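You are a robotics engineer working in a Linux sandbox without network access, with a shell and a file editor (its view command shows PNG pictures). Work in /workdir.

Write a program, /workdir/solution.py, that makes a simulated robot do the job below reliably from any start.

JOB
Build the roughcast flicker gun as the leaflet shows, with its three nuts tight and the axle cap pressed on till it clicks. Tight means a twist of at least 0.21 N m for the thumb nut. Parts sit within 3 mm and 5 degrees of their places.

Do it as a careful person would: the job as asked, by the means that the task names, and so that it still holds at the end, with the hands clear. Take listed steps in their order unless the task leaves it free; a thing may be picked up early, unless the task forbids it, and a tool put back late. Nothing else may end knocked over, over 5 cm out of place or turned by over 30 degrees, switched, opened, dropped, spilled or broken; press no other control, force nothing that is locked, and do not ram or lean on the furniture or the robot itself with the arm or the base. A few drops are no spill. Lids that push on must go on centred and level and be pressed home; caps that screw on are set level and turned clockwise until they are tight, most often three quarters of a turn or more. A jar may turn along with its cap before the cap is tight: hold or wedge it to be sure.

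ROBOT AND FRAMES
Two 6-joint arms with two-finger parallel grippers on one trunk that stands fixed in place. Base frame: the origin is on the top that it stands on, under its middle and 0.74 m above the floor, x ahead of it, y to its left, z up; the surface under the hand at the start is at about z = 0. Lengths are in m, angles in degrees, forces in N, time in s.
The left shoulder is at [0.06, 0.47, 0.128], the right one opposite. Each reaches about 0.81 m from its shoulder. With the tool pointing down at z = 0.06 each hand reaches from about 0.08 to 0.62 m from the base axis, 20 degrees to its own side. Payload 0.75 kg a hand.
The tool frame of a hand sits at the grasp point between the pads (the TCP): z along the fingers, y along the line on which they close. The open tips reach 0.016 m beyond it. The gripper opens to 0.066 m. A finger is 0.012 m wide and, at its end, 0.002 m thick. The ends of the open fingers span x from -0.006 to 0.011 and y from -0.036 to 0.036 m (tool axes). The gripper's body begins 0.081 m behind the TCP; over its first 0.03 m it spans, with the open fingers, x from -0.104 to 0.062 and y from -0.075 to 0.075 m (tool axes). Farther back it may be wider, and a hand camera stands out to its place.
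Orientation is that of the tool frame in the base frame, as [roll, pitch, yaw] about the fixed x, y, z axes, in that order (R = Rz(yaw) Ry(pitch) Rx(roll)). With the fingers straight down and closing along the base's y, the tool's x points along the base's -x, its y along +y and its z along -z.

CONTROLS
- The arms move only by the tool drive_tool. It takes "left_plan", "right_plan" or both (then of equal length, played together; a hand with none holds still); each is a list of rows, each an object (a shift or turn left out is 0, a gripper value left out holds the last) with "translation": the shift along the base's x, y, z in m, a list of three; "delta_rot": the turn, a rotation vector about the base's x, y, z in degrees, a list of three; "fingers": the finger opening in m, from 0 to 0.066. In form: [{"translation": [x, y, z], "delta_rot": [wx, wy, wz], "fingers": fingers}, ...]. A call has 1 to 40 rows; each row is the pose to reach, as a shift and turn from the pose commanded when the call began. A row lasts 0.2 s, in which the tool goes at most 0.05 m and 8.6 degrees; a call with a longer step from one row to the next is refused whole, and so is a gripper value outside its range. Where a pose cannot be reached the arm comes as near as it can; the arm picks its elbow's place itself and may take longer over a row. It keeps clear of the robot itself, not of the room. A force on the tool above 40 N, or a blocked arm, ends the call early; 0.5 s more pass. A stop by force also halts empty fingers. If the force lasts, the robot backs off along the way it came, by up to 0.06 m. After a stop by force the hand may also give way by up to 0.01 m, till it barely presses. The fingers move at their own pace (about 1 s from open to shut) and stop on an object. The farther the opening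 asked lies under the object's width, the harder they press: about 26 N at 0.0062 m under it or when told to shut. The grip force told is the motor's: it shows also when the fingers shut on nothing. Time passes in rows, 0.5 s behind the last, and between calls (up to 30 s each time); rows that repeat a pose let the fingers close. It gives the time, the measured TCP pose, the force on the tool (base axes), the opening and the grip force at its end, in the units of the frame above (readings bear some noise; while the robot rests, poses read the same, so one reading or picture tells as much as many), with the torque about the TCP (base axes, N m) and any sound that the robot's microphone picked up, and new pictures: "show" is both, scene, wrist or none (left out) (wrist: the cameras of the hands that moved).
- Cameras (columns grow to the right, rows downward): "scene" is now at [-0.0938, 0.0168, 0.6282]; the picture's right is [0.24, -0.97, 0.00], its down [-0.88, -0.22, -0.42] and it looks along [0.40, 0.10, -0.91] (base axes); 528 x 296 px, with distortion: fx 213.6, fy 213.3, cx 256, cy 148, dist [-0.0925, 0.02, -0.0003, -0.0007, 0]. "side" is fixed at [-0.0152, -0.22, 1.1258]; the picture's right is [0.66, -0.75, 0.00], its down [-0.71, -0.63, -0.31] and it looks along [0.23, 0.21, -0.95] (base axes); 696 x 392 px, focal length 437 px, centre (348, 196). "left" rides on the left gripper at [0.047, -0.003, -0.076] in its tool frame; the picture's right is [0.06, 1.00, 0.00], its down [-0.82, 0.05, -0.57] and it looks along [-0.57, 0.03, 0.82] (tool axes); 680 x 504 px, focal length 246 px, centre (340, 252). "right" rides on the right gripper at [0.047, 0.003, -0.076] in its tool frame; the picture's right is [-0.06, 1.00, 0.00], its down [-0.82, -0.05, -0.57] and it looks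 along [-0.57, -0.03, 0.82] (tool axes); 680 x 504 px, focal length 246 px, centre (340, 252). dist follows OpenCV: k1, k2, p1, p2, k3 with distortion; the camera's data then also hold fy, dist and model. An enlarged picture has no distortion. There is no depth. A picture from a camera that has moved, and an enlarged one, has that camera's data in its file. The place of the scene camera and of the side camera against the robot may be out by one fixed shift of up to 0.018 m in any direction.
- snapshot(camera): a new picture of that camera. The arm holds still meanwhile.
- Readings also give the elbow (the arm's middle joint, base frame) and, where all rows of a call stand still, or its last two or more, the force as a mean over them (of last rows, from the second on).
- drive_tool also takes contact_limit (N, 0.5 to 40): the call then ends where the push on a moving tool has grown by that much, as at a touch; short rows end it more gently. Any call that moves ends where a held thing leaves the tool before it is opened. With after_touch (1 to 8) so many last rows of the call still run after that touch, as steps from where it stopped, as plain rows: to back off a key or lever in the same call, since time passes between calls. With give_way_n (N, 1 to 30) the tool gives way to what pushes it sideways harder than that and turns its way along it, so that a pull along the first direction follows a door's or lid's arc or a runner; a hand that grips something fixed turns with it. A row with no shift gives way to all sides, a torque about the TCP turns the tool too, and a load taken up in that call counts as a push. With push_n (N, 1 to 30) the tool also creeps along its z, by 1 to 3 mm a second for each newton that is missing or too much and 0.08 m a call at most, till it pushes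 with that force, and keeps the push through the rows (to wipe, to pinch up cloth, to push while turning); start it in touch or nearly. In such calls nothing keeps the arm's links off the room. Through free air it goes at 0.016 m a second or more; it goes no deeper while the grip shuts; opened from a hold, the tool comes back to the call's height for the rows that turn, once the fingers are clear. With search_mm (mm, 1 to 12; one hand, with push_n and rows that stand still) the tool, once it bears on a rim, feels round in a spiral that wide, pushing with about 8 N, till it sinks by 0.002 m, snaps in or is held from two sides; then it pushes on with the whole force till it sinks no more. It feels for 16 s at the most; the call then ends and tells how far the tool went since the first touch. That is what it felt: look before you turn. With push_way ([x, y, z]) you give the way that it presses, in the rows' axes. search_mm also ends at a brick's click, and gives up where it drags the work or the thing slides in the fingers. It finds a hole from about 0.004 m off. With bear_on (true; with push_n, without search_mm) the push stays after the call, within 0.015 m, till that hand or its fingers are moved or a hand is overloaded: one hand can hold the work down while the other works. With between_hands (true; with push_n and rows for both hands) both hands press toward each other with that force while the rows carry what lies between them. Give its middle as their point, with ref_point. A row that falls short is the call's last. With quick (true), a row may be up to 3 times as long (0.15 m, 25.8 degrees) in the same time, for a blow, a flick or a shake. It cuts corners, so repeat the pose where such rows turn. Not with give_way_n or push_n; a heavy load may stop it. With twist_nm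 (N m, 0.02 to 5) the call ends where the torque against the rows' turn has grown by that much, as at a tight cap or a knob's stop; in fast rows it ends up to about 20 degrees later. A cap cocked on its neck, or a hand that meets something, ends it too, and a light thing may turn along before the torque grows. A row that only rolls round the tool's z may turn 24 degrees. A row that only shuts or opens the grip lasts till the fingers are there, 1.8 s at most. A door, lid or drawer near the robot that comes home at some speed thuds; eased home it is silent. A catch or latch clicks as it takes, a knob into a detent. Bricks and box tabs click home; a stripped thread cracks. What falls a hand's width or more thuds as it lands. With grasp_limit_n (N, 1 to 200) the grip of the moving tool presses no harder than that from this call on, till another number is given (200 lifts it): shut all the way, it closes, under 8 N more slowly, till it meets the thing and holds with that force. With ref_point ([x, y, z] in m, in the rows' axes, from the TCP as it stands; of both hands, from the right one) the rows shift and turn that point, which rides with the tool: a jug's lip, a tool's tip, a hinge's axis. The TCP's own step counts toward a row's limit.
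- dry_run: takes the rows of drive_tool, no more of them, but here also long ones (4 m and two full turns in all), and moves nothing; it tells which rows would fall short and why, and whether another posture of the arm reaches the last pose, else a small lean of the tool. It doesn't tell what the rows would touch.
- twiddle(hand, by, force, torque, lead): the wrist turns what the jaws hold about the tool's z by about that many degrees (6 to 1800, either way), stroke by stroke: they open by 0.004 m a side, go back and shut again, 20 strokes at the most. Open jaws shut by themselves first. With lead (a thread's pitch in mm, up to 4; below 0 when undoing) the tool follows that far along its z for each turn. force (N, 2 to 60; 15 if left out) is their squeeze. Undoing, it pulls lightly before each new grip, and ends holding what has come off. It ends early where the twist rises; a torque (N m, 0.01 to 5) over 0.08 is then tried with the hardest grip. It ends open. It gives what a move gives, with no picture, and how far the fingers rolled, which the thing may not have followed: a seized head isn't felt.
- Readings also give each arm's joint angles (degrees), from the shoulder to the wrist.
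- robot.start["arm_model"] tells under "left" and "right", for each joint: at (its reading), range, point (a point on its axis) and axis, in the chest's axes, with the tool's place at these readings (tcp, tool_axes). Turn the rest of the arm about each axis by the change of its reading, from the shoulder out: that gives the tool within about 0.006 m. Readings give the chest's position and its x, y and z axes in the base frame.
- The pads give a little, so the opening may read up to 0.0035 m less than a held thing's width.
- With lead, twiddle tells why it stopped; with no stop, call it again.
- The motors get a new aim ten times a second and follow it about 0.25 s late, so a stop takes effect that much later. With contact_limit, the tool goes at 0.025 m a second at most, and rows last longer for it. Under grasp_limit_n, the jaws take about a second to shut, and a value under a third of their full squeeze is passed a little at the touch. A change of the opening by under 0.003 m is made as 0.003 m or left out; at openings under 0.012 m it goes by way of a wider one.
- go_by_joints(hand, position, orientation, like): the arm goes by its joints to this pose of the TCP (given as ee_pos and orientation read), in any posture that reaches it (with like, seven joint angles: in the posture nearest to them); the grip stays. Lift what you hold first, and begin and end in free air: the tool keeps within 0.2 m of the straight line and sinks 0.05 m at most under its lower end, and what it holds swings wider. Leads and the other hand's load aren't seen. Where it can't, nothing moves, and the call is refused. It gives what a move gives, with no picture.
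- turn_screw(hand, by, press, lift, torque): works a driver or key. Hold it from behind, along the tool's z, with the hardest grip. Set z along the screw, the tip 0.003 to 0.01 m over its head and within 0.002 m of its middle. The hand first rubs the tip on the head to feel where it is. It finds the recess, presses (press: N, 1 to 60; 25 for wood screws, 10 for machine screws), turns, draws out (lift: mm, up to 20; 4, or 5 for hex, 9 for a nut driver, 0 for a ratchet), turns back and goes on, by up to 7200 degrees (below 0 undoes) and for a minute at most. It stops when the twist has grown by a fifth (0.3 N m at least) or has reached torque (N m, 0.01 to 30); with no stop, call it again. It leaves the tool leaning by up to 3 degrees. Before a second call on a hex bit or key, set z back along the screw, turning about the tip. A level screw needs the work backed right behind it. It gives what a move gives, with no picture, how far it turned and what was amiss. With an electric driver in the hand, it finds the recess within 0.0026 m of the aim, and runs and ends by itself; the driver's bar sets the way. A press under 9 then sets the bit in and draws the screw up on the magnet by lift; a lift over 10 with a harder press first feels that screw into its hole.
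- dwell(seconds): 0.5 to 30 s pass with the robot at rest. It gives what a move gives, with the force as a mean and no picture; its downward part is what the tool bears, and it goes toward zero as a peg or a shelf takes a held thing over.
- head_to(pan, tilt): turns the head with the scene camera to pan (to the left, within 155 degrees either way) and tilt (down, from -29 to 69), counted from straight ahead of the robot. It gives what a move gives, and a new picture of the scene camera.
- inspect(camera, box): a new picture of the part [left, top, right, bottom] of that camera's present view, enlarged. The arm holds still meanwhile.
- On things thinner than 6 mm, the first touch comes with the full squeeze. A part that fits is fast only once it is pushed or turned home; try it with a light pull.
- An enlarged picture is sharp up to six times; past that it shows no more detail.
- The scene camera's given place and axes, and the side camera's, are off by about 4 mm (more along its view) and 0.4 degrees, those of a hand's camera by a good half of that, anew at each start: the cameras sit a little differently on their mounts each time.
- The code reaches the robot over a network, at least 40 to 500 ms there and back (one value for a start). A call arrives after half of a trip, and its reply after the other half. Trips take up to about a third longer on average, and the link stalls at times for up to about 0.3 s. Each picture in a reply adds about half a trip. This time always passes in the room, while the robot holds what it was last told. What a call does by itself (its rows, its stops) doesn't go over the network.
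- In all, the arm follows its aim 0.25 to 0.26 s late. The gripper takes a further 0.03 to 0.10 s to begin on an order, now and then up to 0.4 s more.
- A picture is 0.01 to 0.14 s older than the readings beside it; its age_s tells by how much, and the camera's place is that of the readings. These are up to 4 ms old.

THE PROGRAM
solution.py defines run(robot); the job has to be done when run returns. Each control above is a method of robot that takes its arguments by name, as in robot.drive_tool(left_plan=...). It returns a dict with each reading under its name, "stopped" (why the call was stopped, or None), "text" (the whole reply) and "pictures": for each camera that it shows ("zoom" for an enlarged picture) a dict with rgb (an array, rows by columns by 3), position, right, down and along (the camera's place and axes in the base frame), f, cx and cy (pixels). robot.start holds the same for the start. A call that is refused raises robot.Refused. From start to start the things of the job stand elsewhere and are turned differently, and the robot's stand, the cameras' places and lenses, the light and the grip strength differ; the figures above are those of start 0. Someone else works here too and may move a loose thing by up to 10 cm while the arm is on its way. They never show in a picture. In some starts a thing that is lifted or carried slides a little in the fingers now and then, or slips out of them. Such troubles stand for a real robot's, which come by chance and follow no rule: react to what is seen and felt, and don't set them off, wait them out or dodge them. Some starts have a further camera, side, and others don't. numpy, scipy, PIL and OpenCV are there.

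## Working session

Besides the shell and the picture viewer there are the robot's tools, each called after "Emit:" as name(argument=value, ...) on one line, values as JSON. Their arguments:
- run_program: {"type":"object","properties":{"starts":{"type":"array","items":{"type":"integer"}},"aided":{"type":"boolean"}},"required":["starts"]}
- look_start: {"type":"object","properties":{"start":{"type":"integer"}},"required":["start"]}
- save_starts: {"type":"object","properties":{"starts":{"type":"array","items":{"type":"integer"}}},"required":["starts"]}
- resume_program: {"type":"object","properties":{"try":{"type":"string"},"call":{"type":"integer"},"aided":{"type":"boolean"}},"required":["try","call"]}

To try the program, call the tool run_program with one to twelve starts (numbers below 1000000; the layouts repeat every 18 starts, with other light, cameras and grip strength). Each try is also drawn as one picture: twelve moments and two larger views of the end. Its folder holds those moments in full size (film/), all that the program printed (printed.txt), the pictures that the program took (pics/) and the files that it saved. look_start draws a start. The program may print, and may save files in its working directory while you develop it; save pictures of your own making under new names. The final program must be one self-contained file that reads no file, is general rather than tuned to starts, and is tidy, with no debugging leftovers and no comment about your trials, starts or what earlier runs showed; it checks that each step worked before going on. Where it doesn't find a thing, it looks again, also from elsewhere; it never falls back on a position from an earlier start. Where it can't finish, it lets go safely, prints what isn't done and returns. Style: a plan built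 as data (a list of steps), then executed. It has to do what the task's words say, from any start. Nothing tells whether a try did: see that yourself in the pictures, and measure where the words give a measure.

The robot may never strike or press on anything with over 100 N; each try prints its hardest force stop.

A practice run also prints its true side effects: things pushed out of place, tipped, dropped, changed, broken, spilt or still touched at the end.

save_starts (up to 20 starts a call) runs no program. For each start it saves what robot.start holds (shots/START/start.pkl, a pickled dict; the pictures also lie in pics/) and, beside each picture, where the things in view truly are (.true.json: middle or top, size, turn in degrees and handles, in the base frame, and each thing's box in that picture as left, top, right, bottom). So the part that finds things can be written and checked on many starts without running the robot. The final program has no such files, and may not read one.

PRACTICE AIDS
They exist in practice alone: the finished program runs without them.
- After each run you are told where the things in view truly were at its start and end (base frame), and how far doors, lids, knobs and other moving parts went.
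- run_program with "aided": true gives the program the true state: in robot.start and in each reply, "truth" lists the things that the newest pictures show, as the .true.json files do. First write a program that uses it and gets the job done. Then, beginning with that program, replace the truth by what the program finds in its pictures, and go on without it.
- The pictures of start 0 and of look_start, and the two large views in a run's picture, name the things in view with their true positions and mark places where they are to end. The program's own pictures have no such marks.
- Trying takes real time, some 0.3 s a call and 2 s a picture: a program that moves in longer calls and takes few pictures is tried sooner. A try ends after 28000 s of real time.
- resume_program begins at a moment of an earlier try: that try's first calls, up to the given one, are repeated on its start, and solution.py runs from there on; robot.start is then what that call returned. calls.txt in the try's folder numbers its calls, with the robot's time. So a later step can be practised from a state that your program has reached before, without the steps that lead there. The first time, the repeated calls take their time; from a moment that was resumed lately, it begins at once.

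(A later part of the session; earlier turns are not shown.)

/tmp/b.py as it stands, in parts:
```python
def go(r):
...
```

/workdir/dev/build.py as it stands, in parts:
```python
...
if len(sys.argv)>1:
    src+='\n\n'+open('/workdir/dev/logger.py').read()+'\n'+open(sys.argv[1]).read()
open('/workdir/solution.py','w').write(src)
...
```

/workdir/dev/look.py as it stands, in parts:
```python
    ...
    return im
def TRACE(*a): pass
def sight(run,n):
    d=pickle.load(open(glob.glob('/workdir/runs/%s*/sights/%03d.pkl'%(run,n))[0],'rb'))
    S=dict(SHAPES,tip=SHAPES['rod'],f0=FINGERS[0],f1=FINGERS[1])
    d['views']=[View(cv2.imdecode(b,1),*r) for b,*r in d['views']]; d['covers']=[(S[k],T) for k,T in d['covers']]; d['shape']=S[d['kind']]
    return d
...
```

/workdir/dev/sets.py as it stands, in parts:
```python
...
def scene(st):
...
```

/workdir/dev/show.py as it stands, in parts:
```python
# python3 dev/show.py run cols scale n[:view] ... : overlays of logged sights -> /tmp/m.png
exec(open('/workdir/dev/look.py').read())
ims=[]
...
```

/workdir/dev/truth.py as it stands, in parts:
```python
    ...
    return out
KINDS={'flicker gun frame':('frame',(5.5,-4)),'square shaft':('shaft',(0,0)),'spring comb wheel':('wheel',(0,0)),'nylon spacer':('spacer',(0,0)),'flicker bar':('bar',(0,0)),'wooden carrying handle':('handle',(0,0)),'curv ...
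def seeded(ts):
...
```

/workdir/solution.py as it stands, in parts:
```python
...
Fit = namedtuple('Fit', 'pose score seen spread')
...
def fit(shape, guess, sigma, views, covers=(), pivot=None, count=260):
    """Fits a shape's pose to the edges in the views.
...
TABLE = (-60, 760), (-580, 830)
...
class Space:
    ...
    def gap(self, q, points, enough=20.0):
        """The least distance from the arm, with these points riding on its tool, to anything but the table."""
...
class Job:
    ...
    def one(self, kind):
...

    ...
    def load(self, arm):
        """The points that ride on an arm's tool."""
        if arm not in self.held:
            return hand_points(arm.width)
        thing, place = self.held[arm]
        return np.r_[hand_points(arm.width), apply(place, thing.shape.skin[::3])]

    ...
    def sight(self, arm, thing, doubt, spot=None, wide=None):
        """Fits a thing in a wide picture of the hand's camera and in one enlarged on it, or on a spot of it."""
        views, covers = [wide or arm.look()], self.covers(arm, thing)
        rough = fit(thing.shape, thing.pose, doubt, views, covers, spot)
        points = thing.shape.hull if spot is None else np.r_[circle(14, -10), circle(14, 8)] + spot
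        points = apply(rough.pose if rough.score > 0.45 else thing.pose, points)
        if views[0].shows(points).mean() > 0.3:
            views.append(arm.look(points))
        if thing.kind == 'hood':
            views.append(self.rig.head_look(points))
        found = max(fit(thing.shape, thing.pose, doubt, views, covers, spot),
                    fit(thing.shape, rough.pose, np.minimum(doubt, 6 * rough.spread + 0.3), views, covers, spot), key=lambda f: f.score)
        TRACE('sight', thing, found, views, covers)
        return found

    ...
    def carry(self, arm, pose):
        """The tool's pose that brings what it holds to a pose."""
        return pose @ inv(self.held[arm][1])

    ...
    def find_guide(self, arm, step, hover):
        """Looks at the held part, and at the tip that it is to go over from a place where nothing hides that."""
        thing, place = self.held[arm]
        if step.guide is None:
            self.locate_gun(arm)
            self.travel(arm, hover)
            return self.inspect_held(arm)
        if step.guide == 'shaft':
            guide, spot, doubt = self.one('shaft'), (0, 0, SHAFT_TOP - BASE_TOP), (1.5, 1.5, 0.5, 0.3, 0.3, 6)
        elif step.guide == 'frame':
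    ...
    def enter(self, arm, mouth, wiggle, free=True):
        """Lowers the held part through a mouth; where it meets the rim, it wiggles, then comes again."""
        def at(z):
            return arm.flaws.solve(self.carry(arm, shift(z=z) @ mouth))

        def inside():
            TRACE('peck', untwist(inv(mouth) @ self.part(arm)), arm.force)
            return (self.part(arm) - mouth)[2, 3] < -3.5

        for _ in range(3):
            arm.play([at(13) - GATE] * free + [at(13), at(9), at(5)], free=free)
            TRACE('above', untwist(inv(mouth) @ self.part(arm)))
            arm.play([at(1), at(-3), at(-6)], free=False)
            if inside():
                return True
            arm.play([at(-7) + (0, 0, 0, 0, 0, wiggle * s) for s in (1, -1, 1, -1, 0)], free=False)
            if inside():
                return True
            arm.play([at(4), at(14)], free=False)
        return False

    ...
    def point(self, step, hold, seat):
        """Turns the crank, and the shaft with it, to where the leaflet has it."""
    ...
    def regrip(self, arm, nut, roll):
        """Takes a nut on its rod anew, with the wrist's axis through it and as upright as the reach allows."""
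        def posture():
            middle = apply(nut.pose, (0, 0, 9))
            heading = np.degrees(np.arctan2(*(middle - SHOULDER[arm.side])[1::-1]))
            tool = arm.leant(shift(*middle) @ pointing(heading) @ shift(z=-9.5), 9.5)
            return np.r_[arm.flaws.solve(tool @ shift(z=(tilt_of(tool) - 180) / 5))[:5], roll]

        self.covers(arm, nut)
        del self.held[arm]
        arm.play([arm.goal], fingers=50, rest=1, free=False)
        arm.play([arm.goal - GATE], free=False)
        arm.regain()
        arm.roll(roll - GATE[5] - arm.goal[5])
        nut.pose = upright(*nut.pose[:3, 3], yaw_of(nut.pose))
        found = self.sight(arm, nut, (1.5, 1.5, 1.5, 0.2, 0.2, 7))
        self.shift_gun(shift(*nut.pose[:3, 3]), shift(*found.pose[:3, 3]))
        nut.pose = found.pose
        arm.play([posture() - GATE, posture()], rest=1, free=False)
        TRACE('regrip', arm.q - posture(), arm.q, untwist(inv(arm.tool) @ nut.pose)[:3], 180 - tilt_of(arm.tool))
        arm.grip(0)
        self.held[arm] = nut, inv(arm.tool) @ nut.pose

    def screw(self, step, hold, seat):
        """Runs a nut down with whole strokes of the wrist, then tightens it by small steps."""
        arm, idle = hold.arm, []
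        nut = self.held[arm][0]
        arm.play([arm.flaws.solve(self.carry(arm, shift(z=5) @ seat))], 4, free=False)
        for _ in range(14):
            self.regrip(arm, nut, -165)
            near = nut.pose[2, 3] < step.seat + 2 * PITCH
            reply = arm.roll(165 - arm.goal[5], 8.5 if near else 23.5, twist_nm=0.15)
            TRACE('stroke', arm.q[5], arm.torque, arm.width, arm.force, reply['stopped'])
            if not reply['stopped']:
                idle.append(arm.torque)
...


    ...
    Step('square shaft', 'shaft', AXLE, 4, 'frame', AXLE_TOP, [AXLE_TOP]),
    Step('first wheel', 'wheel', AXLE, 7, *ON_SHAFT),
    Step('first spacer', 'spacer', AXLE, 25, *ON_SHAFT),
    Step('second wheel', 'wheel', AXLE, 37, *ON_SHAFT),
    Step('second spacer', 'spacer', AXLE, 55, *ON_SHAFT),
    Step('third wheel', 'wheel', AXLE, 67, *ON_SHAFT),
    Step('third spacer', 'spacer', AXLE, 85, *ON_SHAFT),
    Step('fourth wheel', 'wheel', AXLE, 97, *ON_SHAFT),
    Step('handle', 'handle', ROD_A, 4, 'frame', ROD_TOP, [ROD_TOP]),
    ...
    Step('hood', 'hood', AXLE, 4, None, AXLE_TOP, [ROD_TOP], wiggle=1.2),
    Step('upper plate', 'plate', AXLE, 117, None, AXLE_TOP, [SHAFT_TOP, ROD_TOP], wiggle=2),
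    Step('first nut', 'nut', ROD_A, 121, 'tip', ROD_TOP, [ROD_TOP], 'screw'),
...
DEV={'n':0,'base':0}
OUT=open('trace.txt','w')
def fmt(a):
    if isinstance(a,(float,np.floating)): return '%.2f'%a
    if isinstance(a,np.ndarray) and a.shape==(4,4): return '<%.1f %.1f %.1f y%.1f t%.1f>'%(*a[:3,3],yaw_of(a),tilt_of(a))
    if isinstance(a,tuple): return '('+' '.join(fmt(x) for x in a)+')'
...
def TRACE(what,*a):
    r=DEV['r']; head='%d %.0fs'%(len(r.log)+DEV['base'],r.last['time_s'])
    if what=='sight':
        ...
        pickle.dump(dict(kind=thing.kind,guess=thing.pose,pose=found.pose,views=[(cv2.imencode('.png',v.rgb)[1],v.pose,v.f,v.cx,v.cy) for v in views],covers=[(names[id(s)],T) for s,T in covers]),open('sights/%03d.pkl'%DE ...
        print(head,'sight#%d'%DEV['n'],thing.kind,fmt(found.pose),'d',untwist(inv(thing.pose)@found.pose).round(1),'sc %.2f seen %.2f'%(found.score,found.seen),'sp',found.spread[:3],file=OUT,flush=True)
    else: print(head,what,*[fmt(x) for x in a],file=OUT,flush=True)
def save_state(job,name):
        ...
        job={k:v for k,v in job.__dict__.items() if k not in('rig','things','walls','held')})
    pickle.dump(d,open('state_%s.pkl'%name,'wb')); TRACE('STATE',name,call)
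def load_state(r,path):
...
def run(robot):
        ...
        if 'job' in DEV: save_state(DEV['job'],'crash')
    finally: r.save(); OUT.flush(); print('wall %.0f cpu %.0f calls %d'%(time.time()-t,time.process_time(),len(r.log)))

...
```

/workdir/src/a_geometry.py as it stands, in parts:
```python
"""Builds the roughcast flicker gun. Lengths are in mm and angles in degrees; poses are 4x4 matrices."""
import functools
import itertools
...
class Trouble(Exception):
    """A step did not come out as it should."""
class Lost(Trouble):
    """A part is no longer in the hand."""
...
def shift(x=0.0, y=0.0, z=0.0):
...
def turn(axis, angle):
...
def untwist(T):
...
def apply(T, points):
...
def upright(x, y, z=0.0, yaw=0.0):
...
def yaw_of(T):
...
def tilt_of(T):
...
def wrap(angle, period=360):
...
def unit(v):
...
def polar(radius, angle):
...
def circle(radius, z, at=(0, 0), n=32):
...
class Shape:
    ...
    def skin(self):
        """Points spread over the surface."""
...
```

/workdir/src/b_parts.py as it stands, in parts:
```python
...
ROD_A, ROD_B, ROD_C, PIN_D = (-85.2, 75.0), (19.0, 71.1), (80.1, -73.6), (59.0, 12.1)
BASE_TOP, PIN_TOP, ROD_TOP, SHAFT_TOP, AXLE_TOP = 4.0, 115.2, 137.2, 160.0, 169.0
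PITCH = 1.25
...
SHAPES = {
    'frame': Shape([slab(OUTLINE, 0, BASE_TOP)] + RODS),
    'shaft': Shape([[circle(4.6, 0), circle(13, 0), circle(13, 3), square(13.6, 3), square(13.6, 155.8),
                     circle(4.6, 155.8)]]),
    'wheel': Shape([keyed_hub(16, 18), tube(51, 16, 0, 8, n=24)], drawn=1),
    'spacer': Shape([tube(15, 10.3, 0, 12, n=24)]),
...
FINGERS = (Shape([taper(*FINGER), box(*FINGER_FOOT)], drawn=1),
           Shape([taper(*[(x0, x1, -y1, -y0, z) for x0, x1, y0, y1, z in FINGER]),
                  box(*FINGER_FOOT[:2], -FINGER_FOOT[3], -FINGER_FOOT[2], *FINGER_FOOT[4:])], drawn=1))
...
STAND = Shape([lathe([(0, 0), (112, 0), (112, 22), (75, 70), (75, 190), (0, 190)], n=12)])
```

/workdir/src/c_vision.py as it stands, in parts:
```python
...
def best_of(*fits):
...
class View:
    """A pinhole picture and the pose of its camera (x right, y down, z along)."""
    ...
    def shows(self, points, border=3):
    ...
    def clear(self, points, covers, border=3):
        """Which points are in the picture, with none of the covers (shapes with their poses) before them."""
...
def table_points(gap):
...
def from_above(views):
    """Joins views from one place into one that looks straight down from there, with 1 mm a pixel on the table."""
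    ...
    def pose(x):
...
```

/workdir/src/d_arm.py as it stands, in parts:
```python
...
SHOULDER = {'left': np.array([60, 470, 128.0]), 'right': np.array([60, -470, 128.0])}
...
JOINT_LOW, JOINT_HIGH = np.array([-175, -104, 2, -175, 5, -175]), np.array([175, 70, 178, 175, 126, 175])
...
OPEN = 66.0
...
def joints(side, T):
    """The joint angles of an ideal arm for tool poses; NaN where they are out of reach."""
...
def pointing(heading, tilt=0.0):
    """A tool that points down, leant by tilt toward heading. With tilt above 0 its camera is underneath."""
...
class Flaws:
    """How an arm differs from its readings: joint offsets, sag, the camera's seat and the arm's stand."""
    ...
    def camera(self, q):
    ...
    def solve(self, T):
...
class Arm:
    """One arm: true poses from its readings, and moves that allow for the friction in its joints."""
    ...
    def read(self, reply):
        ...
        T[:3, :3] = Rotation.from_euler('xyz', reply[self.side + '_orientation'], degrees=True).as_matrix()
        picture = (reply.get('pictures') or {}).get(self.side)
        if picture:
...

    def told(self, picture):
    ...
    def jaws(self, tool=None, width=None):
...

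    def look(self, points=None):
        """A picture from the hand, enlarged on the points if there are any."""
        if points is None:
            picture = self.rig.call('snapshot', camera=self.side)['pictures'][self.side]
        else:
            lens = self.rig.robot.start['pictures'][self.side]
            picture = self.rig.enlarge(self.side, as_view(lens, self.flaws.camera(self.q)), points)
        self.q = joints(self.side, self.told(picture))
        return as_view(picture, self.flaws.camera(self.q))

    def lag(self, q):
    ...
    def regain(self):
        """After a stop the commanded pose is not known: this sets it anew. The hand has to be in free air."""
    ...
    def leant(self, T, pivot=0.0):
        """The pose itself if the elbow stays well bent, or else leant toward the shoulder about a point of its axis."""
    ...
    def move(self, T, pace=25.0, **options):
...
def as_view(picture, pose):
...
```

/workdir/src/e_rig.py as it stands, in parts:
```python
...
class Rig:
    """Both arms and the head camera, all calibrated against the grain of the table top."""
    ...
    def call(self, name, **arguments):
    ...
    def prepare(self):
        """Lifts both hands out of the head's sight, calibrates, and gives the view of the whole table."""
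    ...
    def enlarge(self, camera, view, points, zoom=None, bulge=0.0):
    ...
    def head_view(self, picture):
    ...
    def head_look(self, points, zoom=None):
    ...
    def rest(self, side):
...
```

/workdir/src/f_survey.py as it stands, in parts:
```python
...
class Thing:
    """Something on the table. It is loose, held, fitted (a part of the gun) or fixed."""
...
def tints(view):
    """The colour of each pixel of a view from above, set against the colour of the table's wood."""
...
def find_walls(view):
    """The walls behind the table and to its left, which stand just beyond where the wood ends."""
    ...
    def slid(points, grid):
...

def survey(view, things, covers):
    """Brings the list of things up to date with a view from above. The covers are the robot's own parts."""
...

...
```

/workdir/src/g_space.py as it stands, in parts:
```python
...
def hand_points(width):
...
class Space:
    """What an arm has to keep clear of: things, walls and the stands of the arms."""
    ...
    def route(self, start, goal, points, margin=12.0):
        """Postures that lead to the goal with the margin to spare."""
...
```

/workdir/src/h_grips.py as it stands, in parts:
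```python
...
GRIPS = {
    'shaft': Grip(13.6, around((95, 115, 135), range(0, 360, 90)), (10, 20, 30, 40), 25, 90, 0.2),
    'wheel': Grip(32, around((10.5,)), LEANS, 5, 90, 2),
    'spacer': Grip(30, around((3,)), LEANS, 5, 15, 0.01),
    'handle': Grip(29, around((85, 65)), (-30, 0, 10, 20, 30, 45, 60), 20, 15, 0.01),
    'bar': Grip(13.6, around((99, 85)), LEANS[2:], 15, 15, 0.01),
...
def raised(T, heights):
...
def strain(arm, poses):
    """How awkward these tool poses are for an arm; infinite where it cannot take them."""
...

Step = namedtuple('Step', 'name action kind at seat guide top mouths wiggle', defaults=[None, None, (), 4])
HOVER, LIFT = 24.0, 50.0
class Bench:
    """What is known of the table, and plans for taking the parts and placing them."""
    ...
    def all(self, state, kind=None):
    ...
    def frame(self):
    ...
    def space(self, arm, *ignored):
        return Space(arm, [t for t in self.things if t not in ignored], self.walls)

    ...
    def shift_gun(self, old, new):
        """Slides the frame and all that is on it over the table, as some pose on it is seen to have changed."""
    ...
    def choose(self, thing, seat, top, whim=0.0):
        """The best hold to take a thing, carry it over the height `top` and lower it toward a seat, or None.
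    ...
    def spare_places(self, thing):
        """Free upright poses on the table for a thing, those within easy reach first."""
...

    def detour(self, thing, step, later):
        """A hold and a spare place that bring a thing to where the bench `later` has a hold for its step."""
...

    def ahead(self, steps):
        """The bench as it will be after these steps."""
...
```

```bash
cd /workdir && rm src/i_job.py && cat > src/i_worker.py <<'E'
# ---------------------------------------------------------------- looking, taking and letting go

GATE = np.array([0.9, 1.0, 0.8, 0.9, -0.9, 1.2])
STANDS = [(STAND, shift(*at[:2])) for at in SHOULDER.values()]


def apart(kind, a, b):
    """How far two poses of a part differ: the shift, and the turn as far as it shows."""
    middle = SHAPES[kind].middle
    spin = wrap(yaw_of(inv(a) @ b), GRIPS[kind].symmetry) if GRIPS[kind].symmetry > 30 else 0
    return norm(apply(a, middle) - apply(b, middle)), max(abs(spin), tilt_of(inv(a) @ b))


class Worker:
    """Finds parts, takes them and puts them down. `held` tells for an arm what it holds, and where in its tool frame."""

    def __init__(self, robot):
        self.rig = Rig(robot)
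        self.arms, self.held = list(self.rig.arms.values()), {}
        self.bench = Bench(self.arms, [Thing('post', np.eye(4))], [high for _, high in TABLE])

    def part(self, arm):
        return arm.tool @ self.held[arm][1]

    def carry(self, arm, pose):
        """The tool's pose that brings what it holds to a pose."""
        return pose @ inv(self.held[arm][1])

    def load(self, arm):
        """The points that ride on an arm's tool."""
        if arm not in self.held:
            return hand_points(arm.width)
        thing, place = self.held[arm]
        return np.r_[hand_points(arm.width), apply(place, thing.shape.skin[::3])]

    def covers(self, arm, *ignored):
        for holder, (thing, _) in self.held.items():
            thing.pose = self.part(holder)
        return arm.jaws() + [t.body for t in self.bench.things if t not in ignored and t.kind not in ('post', 'leaflet')]

    def travel(self, arm, goal):
        """Goes round everything to a pose or a posture."""
        goal = arm.flaws.solve(goal) if goal.ndim == 2 else goal
        arm.regain()
        arm.play(self.bench.space(arm).route(arm.goal, goal, self.load(arm)), 45, rest=1)

    def park(self, *arms):
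        for arm in arms:
            if abs(arm.goal - self.rig.rest(arm.side)).max() > 1:
                self.travel(arm, self.rig.rest(arm.side))

    def rise(self, arm):
        """Draws the hand and its load up, clear of the gun if they are near it."""
        tool, points = arm.tool, apply(arm.tool, self.load(arm))
        near = points[norm(points[:, :2] - self.bench.frame.pose[:2, 3], axis=1) < 130]
        height = max(AXLE_TOP + 12 - near[:, 2].min(initial=np.inf), 120 - tool[2, 3], 15)
        goal = shift(z=height) @ tool
        if arm not in self.held:
            goal = arm.leant(shift(*-tool[:3, 2] * 10) @ shift(z=-10) @ goal)
        arm.move(goal, 15, free=False, rest=1)

    def look_around(self):
        self.park(*self.arms)
        survey(self.rig.overview(), self.bench.things, STANDS)

    def search(self, kind):
        """Looks for a part from the hands, first at the places that the head cannot see."""
        bodies = STANDS + [t.body for t in self.bench.things]
        spots = table_points(20).reshape(-1, 3) + (0, 0, 5)
        spots = spots[(spots[:, 0] < 680) & (np.min([norm(spots - at, axis=1) for at in SHOULDER.values()], 0) < 680)]
        worth = np.where(self.rig.head_view(self.rig.lens).clear(spots, bodies), 0.05, 1)
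        worth[norm(spots[:, :2], axis=1) < 90] = 0
        places = []
        for arm, x, y, swing in itertools.product(self.arms, range(100, 600, 80), range(-80, 681, 80), (-50, 0, 50)):
            q = self.rig.posture(arm.side, x, y, 215, swing, 10 if x < 400 else 25)
            if q[2] > 30 and self.bench.space(arm).gap(q, hand_points(OPEN)) >= 20:
                view = arm.glance(q)
                seen = view.clear(spots, bodies + arm.jaws(arm.flaws.tool(q), OPEN), 20)
                places.append((arm, q, seen & (unit(view.pose[:3, 3] - spots)[:, 2] > 0.72)))
        for _ in range(10):
            if self.bench.all('loose', kind):
                return
            arm, q, seen = max(places, key=lambda place: worth @ place[2])
            worth[seen] *= 0.02
            self.park(*(other for other in self.arms if other is not arm))
            arm.grip(OPEN)
            self.travel(arm, q)
            survey(arm.overview(), self.bench.things, STANDS + arm.jaws())
            TRACE('search', kind, arm.side, arm.tool)
        raise Trouble('no %s is to be seen' % kind)

    def sight(self, arm, thing, doubt, spot=None, wide=None):
        """Fits a thing in a wide picture of the hand's camera and in one enlarged on it, or on a spot of it."""
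        views, covers, doubt = [wide or arm.look()], self.covers(arm, thing), np.array(doubt)

        def seek():
            near, far = (fit(thing.shape, thing.pose, doubt * k, views, covers, spot) for k in (1, 3))
            return far if far.merit > near.merit + 0.05 else near

        rough = seek()
        points = thing.shape.hull if spot is None else np.r_[circle(14, -10), circle(14, 8)] + spot
        points = apply(rough.pose if rough.likely else thing.pose, points)
        if views[0].shows(points).mean() > 0.3:
            views.append(arm.look(points))
        if thing.kind == 'hood':
            views.append(self.rig.head_look(points))
        found = best_of(seek(), fit(thing.shape, rough.pose, np.minimum(doubt, 6 * rough.spread + 0.3), views, covers, spot))
        TRACE('sight', thing, found, views, covers)
        return found

    def locate_gun(self, arm):
        """Lets the head see whether the gun has slid."""
        mark = (self.bench.all('fitted', 'plate') + [self.bench.frame])[0]
        views, covers = [self.rig.head_look(apply(mark.pose, mark.shape.hull))], self.covers(arm, mark)
        found = best_of(*(fit(mark.shape, mark.pose, (d, d, 0.3, 0.05, 0.05, d / 1.5), views, covers) for d in (2, 8)))
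        TRACE('sight', mark, found, views, covers)
        if found.likely:
            self.bench.shift_gun(mark.pose, found.pose)

    def take(self, hold):
        arm, thing, spec = hold.arm, hold.thing, GRIPS[hold.thing.kind]
        self.park(*(other for other in self.arms if other is not arm))
        thing.pose = hold.pose
        arm.grip(min(spec.width + 26, OPEN))
        self.travel(arm, hold.backing @ thing.pose @ hold.grip)
        standing = tilt_of(thing.pose) < 45
        found = self.sight(arm, thing, (4, 4, 1, 0.5, 0.5, 3 * (spec.symmetry > 15) + 0.01) if standing else (3, 3, 3, 2, 2, 0.01))
        if not found.likely:
            self.bench.things.remove(thing)
            raise Trouble('the %s is not where it was' % thing.kind)
        thing.pose = found.pose
        if max(apart(thing.kind, hold.pose, found.pose)) > 9:
            raise Trouble('the %s has moved' % thing.kind)
        tool = thing.pose @ hold.grip
        arm.move(shift(*hold.backing[:3, 3] * 0.4) @ tool, 12)
        arm.move(tool, 8, free=False, rest=1)
        miss = untwist(inv(tool) @ arm.tool)[:3]
        if abs(miss[0]) > 2.5 or abs(miss[2]) > 2.5:
            arm.move(tool @ shift(*-np.clip(miss, -6, 6)), 8, free=False, rest=1)
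        TRACE('at grip', miss, untwist(inv(tool) @ arm.tool))
        arm.grip(0)
        TRACE('shut', arm.width, untwist(inv(tool) @ arm.tool))
        if not -4.5 < arm.width - spec.width < 4.5:
            arm.grip(min(max(arm.width, spec.width) + 20, OPEN))
            raise Trouble('the fingers did not close on the %s' % thing.kind)
        thing.state, self.held[arm] = 'held', (thing, inv(arm.tool) @ thing.pose)
        arm.move(shift(z=LIFT) @ tool, 12, rest=1)
        self.inspect_held(arm)

    def inspect_held(self, arm, wide=None):
        thing, place = self.held[arm]
        if arm.width < GRIPS[thing.kind].width - 6:
            raise Lost('the %s is not in the hand' % thing.kind)
        found = self.sight(arm, thing, (1.5, 1.5, 1.5, 2, 2, GRIPS[thing.kind].play), wide=wide)
        if not found.likely:
            raise Trouble('the %s is not seen in the hand' % thing.kind)
        self.held[arm] = thing, inv(arm.tool) @ found.pose
        TRACE('in hand', arm.width, untwist(inv(place) @ self.held[arm][1]))

    def release(self, arm, pose, state):
        thing = self.held.pop(arm)[0]
        thing.pose, thing.state = pose, state
        arm.grip(GRIPS[thing.kind].width + 12)

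    def put_down(self, arm, place):
        """Stands the held part on the table."""
        thing = self.held[arm][0]
        self.travel(arm, self.carry(arm, shift(z=30) @ place))
        with contextlib.suppress(Trouble):
            self.inspect_held(arm)
        arm.move(self.carry(arm, shift(z=10) @ place), 8, free=False)
        arm.move(self.carry(arm, shift(z=-3) @ place), 4, free=False, rest=1)
        self.release(arm, place, 'loose')
        self.rise(arm)
        found = self.sight(arm, thing, (2, 2, 1, 0.5, 0.5, GRIPS[thing.kind].play))
        if found.likely:
            thing.pose = found.pose

    def free_hands(self):
        """Brings both arms to rest with nothing in them."""
        for arm in self.arms:
            if abs(arm.goal - self.rig.rest(arm.side)).max() > 1:
                self.rise(arm)
            if arm in self.held:
                self.put_down(arm, self.bench.place_for(arm, *self.held[arm], self.load(arm)))
        self.park(*self.arms)
E
cat > src/j_job.py <<'E'
# ---------------------------------------------------------------- the job

TIGHT, ATTEMPTS = 0.3, 6


class Job(Worker):
    """The actions that the steps of the plan name."""

    def __init__(self, robot):
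        super().__init__(robot)
        self.whim, self.clicked = 0.0, False

    def do(self, step):
        for attempt in range(ATTEMPTS):
            try:
                self.whim = 1.5 * max(attempt - 1, 0)
                if attempt and self.bench.all('fitted'):
                    self.free_hands()
                    self.look_around()
                return getattr(self, step.action)(step)
            except Trouble as trouble:
                print('%s: %s' % (step.name, trouble))
                TRACE('TROUBLE', step.name, trouble)
                if isinstance(trouble, Lost):
                    self.forget_held()
        raise Trouble('it failed %d times' % ATTEMPTS)

    def forget_held(self):
        for arm in list(self.held):
            self.bench.things.remove(self.held.pop(arm)[0])

    def get_ready(self, step):
        view = self.rig.prepare()
        self.bench.walls = find_walls(view)
        survey(view, self.bench.things, STANDS)
        if not self.bench.all('fitted'):
            raise Trouble('the frame is not to be seen')

    def stage(self, step):
        """Moves a part aside now if the gun would be in the way of taking it when its turn comes."""
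        turn_of = next(k for k, s in enumerate(PLAN) if s.kind == step.kind and s.action == 'mount')
        later = self.bench.ahead([s for s in PLAN[:turn_of] if s.action == 'mount'])
        for thing in self.bench.all('loose', step.kind):
            hold = later.choose(thing, later.seat(PLAN[turn_of]), PLAN[turn_of].top)
            if not hold or hold.cost > 5:
                self.bring(thing, PLAN[turn_of], later, hold.cost if hold else np.inf)

    def bring(self, thing, step, later, limit):
        way = self.bench.detour(thing, step, later, limit, self.whim)
        TRACE('detour', thing.kind, limit, way and (way[0].arm.side, way[0].cost, way[1]))
        if way:
            self.take(way[0])
            self.put_down(way[0].arm, way[1])

    def pick(self, step):
        """Takes a part for a step; one that no single hold brings to its seat is first put somewhere handier."""
        def best_hold():
            holds = [self.bench.choose(t, self.bench.seat(step), step.top, self.whim) for t in self.bench.all('loose', step.kind)]
            return min(filter(None, holds), key=lambda hold: hold.cost, default=None)

        if not self.bench.all('loose', step.kind):
            self.search(step.kind)
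        hold = best_hold()
        if not hold or hold.cost > 7 + self.whim:
            self.bring(hold.thing if hold else self.bench.all('loose', step.kind)[0], step, self.bench, hold.cost if hold else np.inf)
            hold = best_hold()
        if not hold:
            raise Trouble('there is no way to take it')
        TRACE('==', step.name, hold.arm.side, hold.cost, hold.thing.pose, hold.grip, hold.spin, hold.drop)
        self.take(hold)
        return hold

    def find_guide(self, arm, step, hover, shunned):
        """Looks at the held part, and at the tip that it is to go over from a place where nothing hides that."""
        thing, place = self.held[arm]
        if step.guide is None:
            self.travel(arm, hover)
            self.inspect_held(arm)
            return True
        if step.guide == 'shaft':
            guide, spot, doubt = self.bench.all('fitted', 'shaft')[0], (0, 0, SHAFT_TOP - BASE_TOP), (1.5, 1.5, 0.5, 0.3, 0.3, 4)
        elif step.guide == 'frame':
            guide, spot, doubt = self.bench.frame, (*step.at, step.mouths[0]), (2, 2, 0.5, 0.1, 0.1, 1)
        else:
            guide = Thing(step.guide, self.bench.frame.pose @ shift(*step.at))
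            spot, doubt = (0, 0, step.top), (1.5, 1.5, 0.5, 0.01, 0.01, 0.01)
        ring = apply(guide.pose, np.r_[circle(10, 0, n=8), circle(10, -12, n=8)] + spot)
        space, load, options = self.bench.space(arm), self.load(arm), []
        for radius, angle in itertools.product((0, 20, 35, 50, 70, 100), range(0, 360, 30)):
            tool = shift(*polar(radius, angle)) @ hover
            cost = strain(arm, [tool]) + radius / 25 + 5 * sum(norm((tool - other)[:3, 3]) < 30 for other in shunned)
            if cost < np.inf:
                seen = arm.glance(arm.flaws.solve(tool)).clear(ring, arm.jaws(tool) + [(thing.shape, tool @ place)], 25)
                options.append((cost - 12 * seen.mean(), tool))
        tool = next((T for _, T in sorted(options, key=lambda o: o[0]) if space.gap(arm.flaws.solve(T), load) > 10), hover)
        self.travel(arm, tool)
        shunned.append(tool)
        wide = arm.look()
        self.inspect_held(arm, wide)
        found = self.sight(arm, guide, doubt, spot, wide)
        if found.likely and guide.kind == 'shaft':
            self.bench.shift_gun(shift(*apply(guide.pose, spot)), shift(*apply(found.pose, spot)))
            guide.pose = found.pose
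        elif found.likely:
            self.bench.shift_gun(guide.pose @ shift(*spot), found.pose @ shift(*spot))
        return found.likely

    def enter(self, arm, mouth, wiggle, free):
        """Lowers the held part through a mouth; where it meets the rim, it wiggles, then comes again."""
        def at(z):
            return arm.flaws.solve(self.carry(arm, shift(z=z) @ mouth))

        def inside():
            TRACE('peck', untwist(inv(mouth) @ self.part(arm)), arm.force)
            return (self.part(arm) - mouth)[2, 3] < -3.5

        for _ in range(3):
            arm.play([at(13) - GATE] * free + [at(13), at(9), at(5)], free=free)
            TRACE('above', untwist(inv(mouth) @ self.part(arm)))
            arm.play([at(1), at(-3), at(-6)], free=False)
            if inside():
                return True
            arm.play([at(-7) + (0, 0, 0, 0, 0, wiggle * s) for s in (1, -1, 1, -1, 0)], free=False)
            if inside():
                return True
            arm.play([at(4), at(14)], free=False)
        return False

    def lower(self, arm, seat, drop):
        """Lets the held part down its guide to a height over its seat; tells whether it got there."""
        for _ in range(3):
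            reply = arm.move(self.carry(arm, shift(z=drop - 1) @ seat), 5, free=False, contact_limit=12)
            TRACE('down', untwist(inv(seat) @ self.part(arm)), arm.force, reply['stopped'])
            miss = (self.part(arm) - seat)[:3, 3]
            if miss[2] < drop + 4:
                return norm(miss[:2]) < 4
        return False

    def thread(self, step, hold):
        """Brings the held part over its guide and down it. Gives the seat."""
        arm, shunned = hold.arm, []
        for _ in range(5):
            self.locate_gun(arm)
            hover = self.carry(arm, shift(z=step.top + HOVER - step.seat) @ self.bench.seat(step, hold.spin))
            if not self.find_guide(arm, step, hover, shunned):
                continue
            seat = self.bench.seat(step, hold.spin)
            arm.move(self.carry(arm, shift(z=step.top + 12 - step.seat) @ seat), 15)
            if all(self.enter(arm, shift(z=mouth - step.seat) @ seat, step.wiggle, k == 0) for k, mouth in enumerate(step.mouths)):
                seat = upright(*seat[:3, 3], yaw_of(self.bench.frame.pose) + hold.spin)
                if self.lower(arm, seat, hold.drop):
                    return seat
            arm.move(self.carry(arm, shift(z=step.top + HOVER - step.seat) @ seat), 10, free=False)
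        raise Trouble('it does not go on')

    def mount(self, step):
        hold = self.pick(step)
        arm, thing = hold.arm, hold.thing
        seat = self.thread(step, hold)
        if step.kind == 'cap':
            self.push(arm, self.carry(arm, seat), 22)
        self.release(arm, seat, 'fitted')
        self.rise(arm)
        found = self.sight(arm, thing, (1, 1, 2, 0.5, 0.5, GRIPS[step.kind].play))
        TRACE('seated', step.name, apart(step.kind, seat, found.pose), found.merit)
        if found.sure:
            thing.pose = found.pose

    def push(self, arm, tool, depth):
        """Pushes the cap down from a pose of the tool, harder and harder, till it clicks."""
        self.rig.heard = ''
        for z in range(4, depth, 4):
            reply = arm.play([arm.flaws.solve(shift(z=-z) @ tool)], 3, free=False)
            TRACE('press', z, untwist(inv(tool) @ arm.tool), arm.force, self.rig.heard)
            if self.clicked or reply['stopped']:
                break
            self.clicked = 'snap' in self.rig.heard or 'click' in self.rig.heard
        arm.move(tool, 8, free=False)

    def over(self, point, height):
        """The arm that stands most upright over a point of the gun, and its tool's pose that far above the point."""
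        options = []
        for arm in self.arms:
            heading = np.degrees(np.arctan2(*(point - SHOULDER[arm.side])[1::-1]))
            tool = arm.leant(shift(*point) @ pointing(heading) @ shift(z=-height), height)
            options.append((180 - tilt_of(tool) + strain(arm, [tool]) + abs(arm.tool - tool)[:3, 3].max() / 200, arm, tool))
        return min(options, key=lambda o: o[0])[1:]

    def press(self, step):
        """Presses the cap with the shut fingertips, unless it has clicked already."""
        if self.clicked:
            return
        cap = self.bench.all('fitted', 'cap')[0]
        arm, tool = self.over(apply(cap.pose, (0, 0, cap.shape.high[2])), 16)
        tool = tool @ shift(x=-3)
        self.park(*(other for other in self.arms if other is not arm))
        self.travel(arm, arm.leant(shift(z=25) @ tool))
        arm.grip(0)
        arm.move(shift(z=4) @ tool, 6, rest=1)
        self.push(arm, tool, 45)
        self.rise(arm)
        if not self.clicked:
            raise Trouble('no click was heard')

    def regrip(self, arm, nut, roll):
        """Takes a nut on its rod anew, with the wrist's axis through it and as upright as the reach allows."""
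        arm.play([arm.goal], fingers=50, rest=1, free=False)
        arm.play([arm.goal - GATE], free=False)
        arm.regain()
        arm.roll(roll - GATE[5] - arm.goal[5])
        found = self.sight(arm, nut, (1.5, 1.5, 1.5, 0.2, 0.2, 7))
        if found.likely:
            self.bench.shift_gun(shift(*nut.pose[:3, 3]), shift(*found.pose[:3, 3]))
            nut.pose = upright(*found.pose[:3, 3], yaw_of(found.pose))
        posture = np.r_[arm.flaws.solve(self.nut_grip(arm, nut))[:5], roll]
        arm.play([posture - GATE, posture], rest=1, free=False)
        TRACE('regrip', arm.q - posture, arm.q, untwist(inv(arm.tool) @ nut.pose)[:3], 180 - tilt_of(arm.tool))
        arm.grip(0)
        if abs(arm.width - GRIPS['nut'].width) > 4.5:
            raise Trouble('the fingers did not close on the nut')

    @staticmethod
    def nut_grip(arm, nut):
        middle = apply(nut.pose, (0, 0, 9))
        heading = np.degrees(np.arctan2(*(middle - SHOULDER[arm.side])[1::-1]))
        tool = arm.leant(shift(*middle) @ pointing(heading) @ shift(z=-9.5), 9.5)
        return tool @ shift(z=(tilt_of(tool) - 180) / 5)

    def screw(self, step):
        """Runs a nut down with whole strokes of the wrist, then tightens it by small steps."""
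        rod_top = apply(self.bench.frame.pose, (*step.at, ROD_TOP))
        nut = min(self.bench.all('fitted', 'nut'), key=lambda t: norm(t.pose[:3, 3] - rod_top))
        arm, idle = self.over(rod_top, 0)[0], []
        self.park(*(other for other in self.arms if other is not arm))
        arm.grip(50)
        self.travel(arm, arm.leant(shift(z=45) @ self.nut_grip(arm, nut)))
        arm.move(self.nut_grip(arm, nut), 10, free=False)
        try:
            for _ in range(14):
                self.regrip(arm, nut, -165)
                near, start = nut.pose[2, 3] < step.seat + 2 * PITCH, arm.q[5]
                reply = arm.roll(165 - arm.goal[5], 8.5 if near else 23.5, twist_nm=0.15)
                nut.pose = nut.pose @ turn('z', start - arm.q[5])
                TRACE('stroke', arm.q[5], arm.torque, arm.width, arm.force, reply['stopped'])
                if not reply['stopped']:
                    idle.append(arm.torque)
                elif near and self.tighten(arm, nut, np.median(idle or [0.1])):
                    return
        finally:
            arm.grip(50)
            self.rise(arm)
        raise Trouble('the nut does not get tight')

    def tighten(self, arm, nut, idle):
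        self.regrip(arm, nut, -35)
        twists = []
        for _ in range(12):
            arm.roll(4)
            twists.append(arm.torque - idle)
            TRACE('tighten', arm.q[5], arm.torque, arm.width, arm.force)
            if twists[-1] > TIGHT:
                return True
        return np.median(sorted(twists)[-4:]) > TIGHT - 0.05

    def finish(self, step):
        self.park(*self.arms)

    def let_go(self):
        with contextlib.suppress(Trouble):
            self.free_hands()
        for arm in list(self.held):
            with contextlib.suppress(Trouble):
                arm.move(shift(z=-apply(arm.tool, self.load(arm))[:, 2].min()) @ arm.tool, 5, free=False, contact_limit=8)
                self.release(arm, self.part(arm), 'loose')
                self.rise(arm)


AXLE, ON_SHAFT, ON_ROD = (0, 0), ('shaft', AXLE_TOP, [SHAFT_TOP]), ('rod', ROD_TOP, [ROD_TOP])
PLAN = [
    Step('calibrate and find the parts', 'get_ready'),
    Step('bring the crank within reach', 'stage', 'crank'),
    Step('square shaft', 'mount', 'shaft', AXLE, 4, 'frame', AXLE_TOP, [AXLE_TOP]),
    Step('first wheel', 'mount', 'wheel', AXLE, 7, *ON_SHAFT),
    Step('first spacer', 'mount', 'spacer', AXLE, 25, *ON_SHAFT),
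    Step('second wheel', 'mount', 'wheel', AXLE, 37, *ON_SHAFT),
    Step('second spacer', 'mount', 'spacer', AXLE, 55, *ON_SHAFT),
    Step('third wheel', 'mount', 'wheel', AXLE, 67, *ON_SHAFT),
    Step('third spacer', 'mount', 'spacer', AXLE, 85, *ON_SHAFT),
    Step('fourth wheel', 'mount', 'wheel', AXLE, 97, *ON_SHAFT),
    Step('handle', 'mount', 'handle', ROD_A, 4, 'frame', ROD_TOP, [ROD_TOP]),
    Step('flicker bar', 'mount', 'bar', PIN_D, 4, 'frame', PIN_TOP + 20, [PIN_TOP]),
    Step('hood', 'mount', 'hood', AXLE, 4, None, AXLE_TOP, [ROD_TOP], wiggle=1.2),
    Step('upper plate', 'mount', 'plate', AXLE, 117, None, AXLE_TOP, [SHAFT_TOP, ROD_TOP], wiggle=2),
    Step('set on the first nut', 'mount', 'nut', ROD_A, 129, *ON_ROD),
    Step('tighten the first nut', 'screw', 'nut', ROD_A, 121),
    Step('set on the second nut', 'mount', 'nut', ROD_B, 129, *ON_ROD),
    Step('tighten the second nut', 'screw', 'nut', ROD_B, 121),
    Step('set on the third nut', 'mount', 'nut', ROD_C, 129, *ON_ROD),
    Step('tighten the third nut', 'screw', 'nut', ROD_C, 121),
    Step('crank', 'mount', 'crank', AXLE, 143, *ON_SHAFT),
    Step('axle cap', 'mount', 'cap', AXLE, 160, 'axle', AXLE_TOP, [AXLE_TOP]),
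    Step('press the cap home', 'press'),
    Step('take the hands away', 'finish'),
]


def run(robot):
    job = Job(robot)
    for k, step in enumerate(PLAN):
        try:
            job.do(step)
        except Exception as trouble:
            job.let_go()
            print('Stopped at "%s": %s. Not done: %s.' % (step.name, trouble, ', '.join(s.name for s in PLAN[k:])))
            return
    print('The flicker gun is built.')
E
python3 - <<'E'
p='/workdir/src/a_geometry.py'; s=open(p).read()
s=s.replace("import functools","import contextlib\nimport functools"); open(p,'w').write(s)
p='/workdir/src/h_grips.py'; s=open(p).read()
s=s.replace("defaults=[None, None, (), 4])","defaults=[None] * 6 + [4])")
s=s.replace("return Space(arm, [t for t in self.things if t not in ignored], self.walls)","return Space(arm, [t for t in self.things if t not in ignored and t.state != 'held'], self.walls)")
old=s[s.index("    def detour("):s.index("    def ahead(")]
new='''    def place_for(self, arm, thing, place, load):
        """A spare place on which an arm can stand the thing that it holds."""
        space = self.space(arm)
        for spare, spin in itertools.product(self.spare_places(thing), range(0, 360, GRIPS[thing.kind].symmetry)):
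            tools = raised(spare @ turn('z', spin) @ inv(place), (2, 40))
            if strain(arm, tools) < 2 and all(space.gap(q, load) > 12 for q in arm.flaws.solve(tools)):
                return spare @ turn('z', spin)
        raise Trouble('there is no room to put the %s down' % thing.kind)

    def detour(self, thing, step, later, limit, whim):
        """A hold and a spare place that bring a thing to where the bench `later` has a hold for its step.

        None if there are none, or if the two holds together would be worse than the limit.
        """
        best, least, found = None, limit, 0
        for place in self.spare_places(thing)[:60]:
            double = Thing(thing.kind, place)
            then = Bench(self.arms, [t for t in later.things if t is not thing] + [double], self.walls)
            second = then.choose(double, then.seat(step), step.top)
            first = second and second.cost < least and self.choose(thing, place, 10, whim)
            if first:
                found += 1
                if first.cost + second.cost < least:
                    best, least = (first, place @ turn('z', first.spin)), first.cost + second.cost
            if found == 4:
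                break
        return best

'''
s=s.replace(old,new); open(p,'w').write(s)
p='/workdir/src/d_arm.py'; s=open(p).read()
s=s.replace('''    def look(self, points=None):
        """A picture from the hand, enlarged on the points if there are any."""
        if points is None:
            picture = self.rig.call('snapshot', camera=self.side)['pictures'][self.side]
        else:
            lens = self.rig.robot.start['pictures'][self.side]
            picture = self.rig.enlarge(self.side, as_view(lens, self.flaws.camera(self.q)), points)
        self.q = joints(self.side, self.told(picture))
        return as_view(picture, self.flaws.camera(self.q))
''','''    def glance(self, q):
        """A blank view as the hand's camera would have it in a posture."""
        lens = self.rig.robot.start['pictures'][self.side]
        return View(np.ones_like(lens['rgb']), self.flaws.camera(q), lens['f'], lens['cx'], lens['cy'])

    def look(self, points=None, box=None):
        """A picture from the hand, enlarged on the points or on a box if there is one."""
        if points is not None:
            picture = self.rig.enlarge(self.side, self.glance(self.q), points)
        elif box is not None:
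            picture = self.rig.call('inspect', camera=self.side, box=box)['pictures']['zoom']
        else:
            picture = self.rig.call('snapshot', camera=self.side)['pictures'][self.side]
        self.q = joints(self.side, self.told(picture))
        return as_view(picture, self.flaws.camera(self.q))

    def overview(self):
        """The table as the hand sees it."""
        size = self.glance(self.q).size
        return from_above([self.look(box=(np.array([x, y, x + 0.53, y + 0.53]) * np.tile(size, 2)).tolist())
                           for x, y in itertools.product((0, 0.47), repeat=2)])
''')
open(p,'w').write(s)
E
cat > dev/logger.py <<'E'
import pickle,time,traceback,os
np.set_printoptions(precision=2,suppress=True,linewidth=200)
class Logged:
    def __init__(s,r): s._r=r; s.start=r.start; s.Refused=r.Refused; s.log=[]; s.tag=''; s.last=r.start
    def __getattr__(s,n):
        if n.startswith('_'): raise AttributeError(n)
        def f(**kw):
            t=time.time(); r=getattr(s._r,n)(**kw); s.log.append((n,s.tag,kw,{k:v for k,v in r.items() if k!='pictures'},time.time()-t))
            if 'time_s' in r: s.last=r
            return r
        return f
    def save(s): pickle.dump(({k:v for k,v in s.start.items() if k!='pictures'},s.log),open('log.pkl','wb'))
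DEV={'n':0,'base':0}
OUT=open('trace.txt','w')
def fmt(a):
    if isinstance(a,(float,np.floating)): return '%.2f'%a
    if isinstance(a,np.ndarray) and a.shape==(4,4): return '<%.1f %.1f %.1f y%.1f t%.1f>'%(*a[:3,3],yaw_of(a),tilt_of(a))
    if isinstance(a,tuple): return '('+' '.join(fmt(x) for x in a)+')'
    return str(a)
def pack(v): return (cv2.imencode('.jpg',v.rgb,[cv2.IMWRITE_JPEG_QUALITY,97,cv2.IMWRITE_JPEG_SAMPLING_FACTOR,cv2.IMWRITE_JPEG_SAMPLING_FACTOR_444])[1],v.pose,v.f,v.cx,v.cy)
def named(covers):
    names={id(v):k for k,v in SHAPES.items()}; names.update({id(FINGERS[0]):'f0',id(FINGERS[1]):'f1',id(STAND):'stand'})
    return [(names[id(s)],T) for s,T in covers]
def TRACE(what,*a):
    r=DEV['r']; head='%d %.0fs'%(len(r.log)+DEV['base'],r.last['time_s'])
    if what=='sight':
        thing,found,views,covers=a; DEV['n']+=1
        os.makedirs('sights',exist_ok=True)
        pickle.dump(dict(kind=thing.kind,guess=thing.pose,pose=found.pose,views=[pack(v) for v in views],covers=named(covers)),open('sights/%03d.pkl'%DEV['n'],'wb'))
        print(head,'sight#%d'%DEV['n'],thing.kind,fmt(found.pose),'d',untwist(inv(thing.pose)@found.pose).round(1),'m %.2f/%.2f seen %.2f'%(found.score,found.firm,found.seen),file=OUT,flush=True)
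    else: print(head,what,*[fmt(x) for x in a],file=OUT,flush=True)
survey0=survey
def survey(view,things,covers):
    before=[(t.kind,t.pose,t.state) for t in things]; old=list(things); DEV['n']+=1; os.makedirs('sights',exist_ok=True)
    pickle.dump(dict(view=pack(view),things=before,covers=named(covers)),open('sights/%03d_survey.pkl'%DEV['n'],'wb'))
    survey0(view,things,covers)
    TRACE('survey#%d'%DEV['n'],'gone',*[(t.kind,t.pose) for t in old if t not in things],'new',*[(t.kind,t.pose) for t in things if t not in old],'missing',[k for k,l in LOOKS.items() if sum(t.kind==k for t in things)<l.count])
def save_state(job,name):
    r=DEV['r']; rig=job.rig; call=len(r.log)+DEV['base']; b=job.bench
    d=dict(call=call,head=rig.head_flaw,lens=rig.lens,walls=b.walls,things=[{k:v for k,v in t.__dict__.items() if k!='shape'} for t in b.things],
        arms={s:dict({k:v for k,v in a.__dict__.items() if k not in('rig','flaws')},values=a.flaws.values) for s,a in rig.arms.items()},
        held={a.side:(b.things.index(t),p) for a,(t,p) in job.held.items()},start={'pictures':{k:dict(v,rgb=np.zeros_like(v['rgb'])) for k,v in r.start['pictures'].items()}},
        job={k:v for k,v in job.__dict__.items() if k not in('rig','bench','arms','held')})
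    import gzip
    pickle.dump(d,gzip.open('state_%s.pkl'%name,'wb',1)); TRACE('STATE',name,call)
def load_state(r,path):
    import gzip
    d=pickle.load(gzip.open(path,'rb')); DEV['base']=d['call']
    now=r.start; r.start=dict(now,pictures=d['start']['pictures'])
    job=Job.__new__(Job); job.__dict__.update(d['job']); rig=job.rig=Rig.__new__(Rig); rig.robot=r; rig.heard=''; rig.lens=d['lens']; rig.head_flaw=d['head']; rig.arms={}
    for s,v in d['arms'].items():
        a=Arm.__new__(Arm); a.flaws=Flaws(s,v.pop('values')); a.__dict__.update(v); a.rig=rig; rig.arms[s]=a
    job.arms=list(rig.arms.values()); job.bench=Bench(job.arms,[],d['walls'])
    for v in d['things']: t=Thing(v['kind'],v['pose']); t.__dict__.update(v); job.bench.things.append(t)
    job.held={rig.arms[s]:(job.bench.things[i],p) for s,(i,p) in d['held'].items()}
    if 'time_s' not in r.last: r.last=dict(time_s=0)
    DEV['job']=job
    return job
def steps(job,first=0,last=99):
    DEV['job']=job
    for k in range(first,min(last+1,len(PLAN))):
        DEV['k']=k; job.do(PLAN[k]); save_state(job,'s%d'%k); DEV['r'].save()
    print('DONE')
def run(robot):
    r=DEV['r']=Logged(robot); t=time.time()
    try: go(r)
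    except Exception as e:
        print('step',DEV.get('k'),repr(e)); traceback.print_exc(file=OUT)
        if 'job' in DEV: save_state(DEV['job'],'crash')
    finally: r.save(); OUT.flush(); print('wall %.0f cpu %.0f calls %d'%(time.time()-t,time.process_time(),len(r.log)))
E
echo "def go(r): steps(Job(r))" > dev/full.py
cat > dev/dry.py <<'E'
# kinematic stand-in for the robot: planning only
exec(open('/workdir/dev/look.py').read())
exec(open('/workdir/dev/logger.py').read().replace("OUT=open('trace.txt','w')","OUT=sys.stdout").replace('def TRACE','def TRACE0').replace('def survey(','def survey1('))
class Fake:
    start={}; last={'time_s':0}; log=[]
def offline(path):
    r=Fake(); job=load_state(r,path); return job
def dry():
    def play(self,path,*a,fingers=None,**k):
        for q in path:
            if np.isnan(q).any(): raise Trouble('unreachable')
            if not ((q>JOINT_LOW)&(q<JOINT_HIGH)).all(): raise Trouble('limits %s'%q)
        if fingers: self.width=fingers
        self.q=self.goal=q; return {'stopped':None}
    def grip(self,width,**k): self.width=width if width>0 else GRIPS[DEV['kind']].width-1
    def roll(self,angle,*a,**k):
        self.q=self.goal=self.goal+(0,0,0,0,0,angle); self.torque=0.1+0.4*(angle==4)
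        return {'stopped':'twist_nm' in k}
    Arm.play=play; Arm.regain=lambda s:None; Arm.grip=grip; Arm.look=lambda s,p=None:1; Arm.roll=roll
    def sight(s,arm,thing,*a,**k):
        s.covers(arm); DEV['kind']=thing.kind if thing.kind in GRIPS else DEV.get('kind')
        if thing.kind=='nut' and thing.state=='fitted': thing.pose[2,3]=121
        return Fit(thing.pose,1,1,1,np.zeros(6))
    Worker.sight=sight; Worker.locate_gun=lambda *a:None; Worker.look_around=lambda s:None
E
cat > /tmp/t6.py <<'E'
exec(open('/workdir/dev/sets.py').read())
dry()
def TRACE(w,*a):
    if w=='==': out.append('%s%s%.1f'%(a[0].split()[-1][:2],a[1][0].upper(),a[2]))
    if w=='detour': out.append(fmt(('detour',)+a))
    if w=='press': job.rig.heard='snap' if DEV['kind']=='cap' and job.held=={} else ''
for st in map(int,sys.argv[1:]):
    j,o,ts=scene(st); out=[]; t0=time.time()
    job=Job.__new__(Job); job.rig=Rig.__new__(Rig); job.rig.arms=j.rig.arms; job.arms=list(j.rig.arms.values()); job.held={}; job.whim=0; job.clicked=False
    job.rig.robot=Fake(); job.rig.robot.start={'pictures':{s:dict(rgb=np.zeros((504,680,3),np.uint8),f=246,cx=340,cy=252) for s in SHOULDER}}
    for a in job.arms: a.rig=job.rig; a.q=a.goal=job.rig.rest(a.side); a.width=66
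    t=tints(o) if 0 else None
    things=[Thing(*x) for x in pickle.load(open('/tmp/things%d.pkl'%st,'rb'))]
    for u in seeded(ts):
        if not any(t.kind==u.kind and norm((t.pose-u.pose)[:2,3])<70 for t in things) and sum(t.kind==u.kind for t in things)<LOOKS[u.kind].count: things.append(u)
    job.bench=Bench(job.arms,things,(760,700))
    try:
        for step in PLAN[1:]:
            t=time.time(); job.do(step)
            if time.time()-t>8: out.append('[%.0fs]'%(time.time()-t))
    except Trouble as e: out.append('FAILED %s'%e)
    print(st,'%.0fs'%(time.time()-t0),*out,flush=True)
E
ls /tmp/things*.pkl | wc -l; timeout 500 python3 /tmp/t6.py 18 19 2>&1 | cut -c1-400 | tail -30
```

```text
18
18 126s shL0.2 whL2.3 [24s] spR2.4 whL1.3 [11s] spR1.7 whL0.3 spR1.3 whR1.3 haL0.1 baL0.2 hoR3.3 plL0.2 nuL0.3 [12s] nuL0.7 [13s] nuR0.3 crL4.3 [15s] caR1.4
bring the crank within reach: no free way for the left arm
bring the crank within reach: unreachable
bring the crank within reach: unreachable
bring the crank within reach: unreachable
bring the crank within reach: unreachable
bring the crank within reach: unreachable
19 61s (detour crank inf (left 2.03 <120.0 80.0 0.0 y-88.5 t0.0>)) FAILED it failed 6 times
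```

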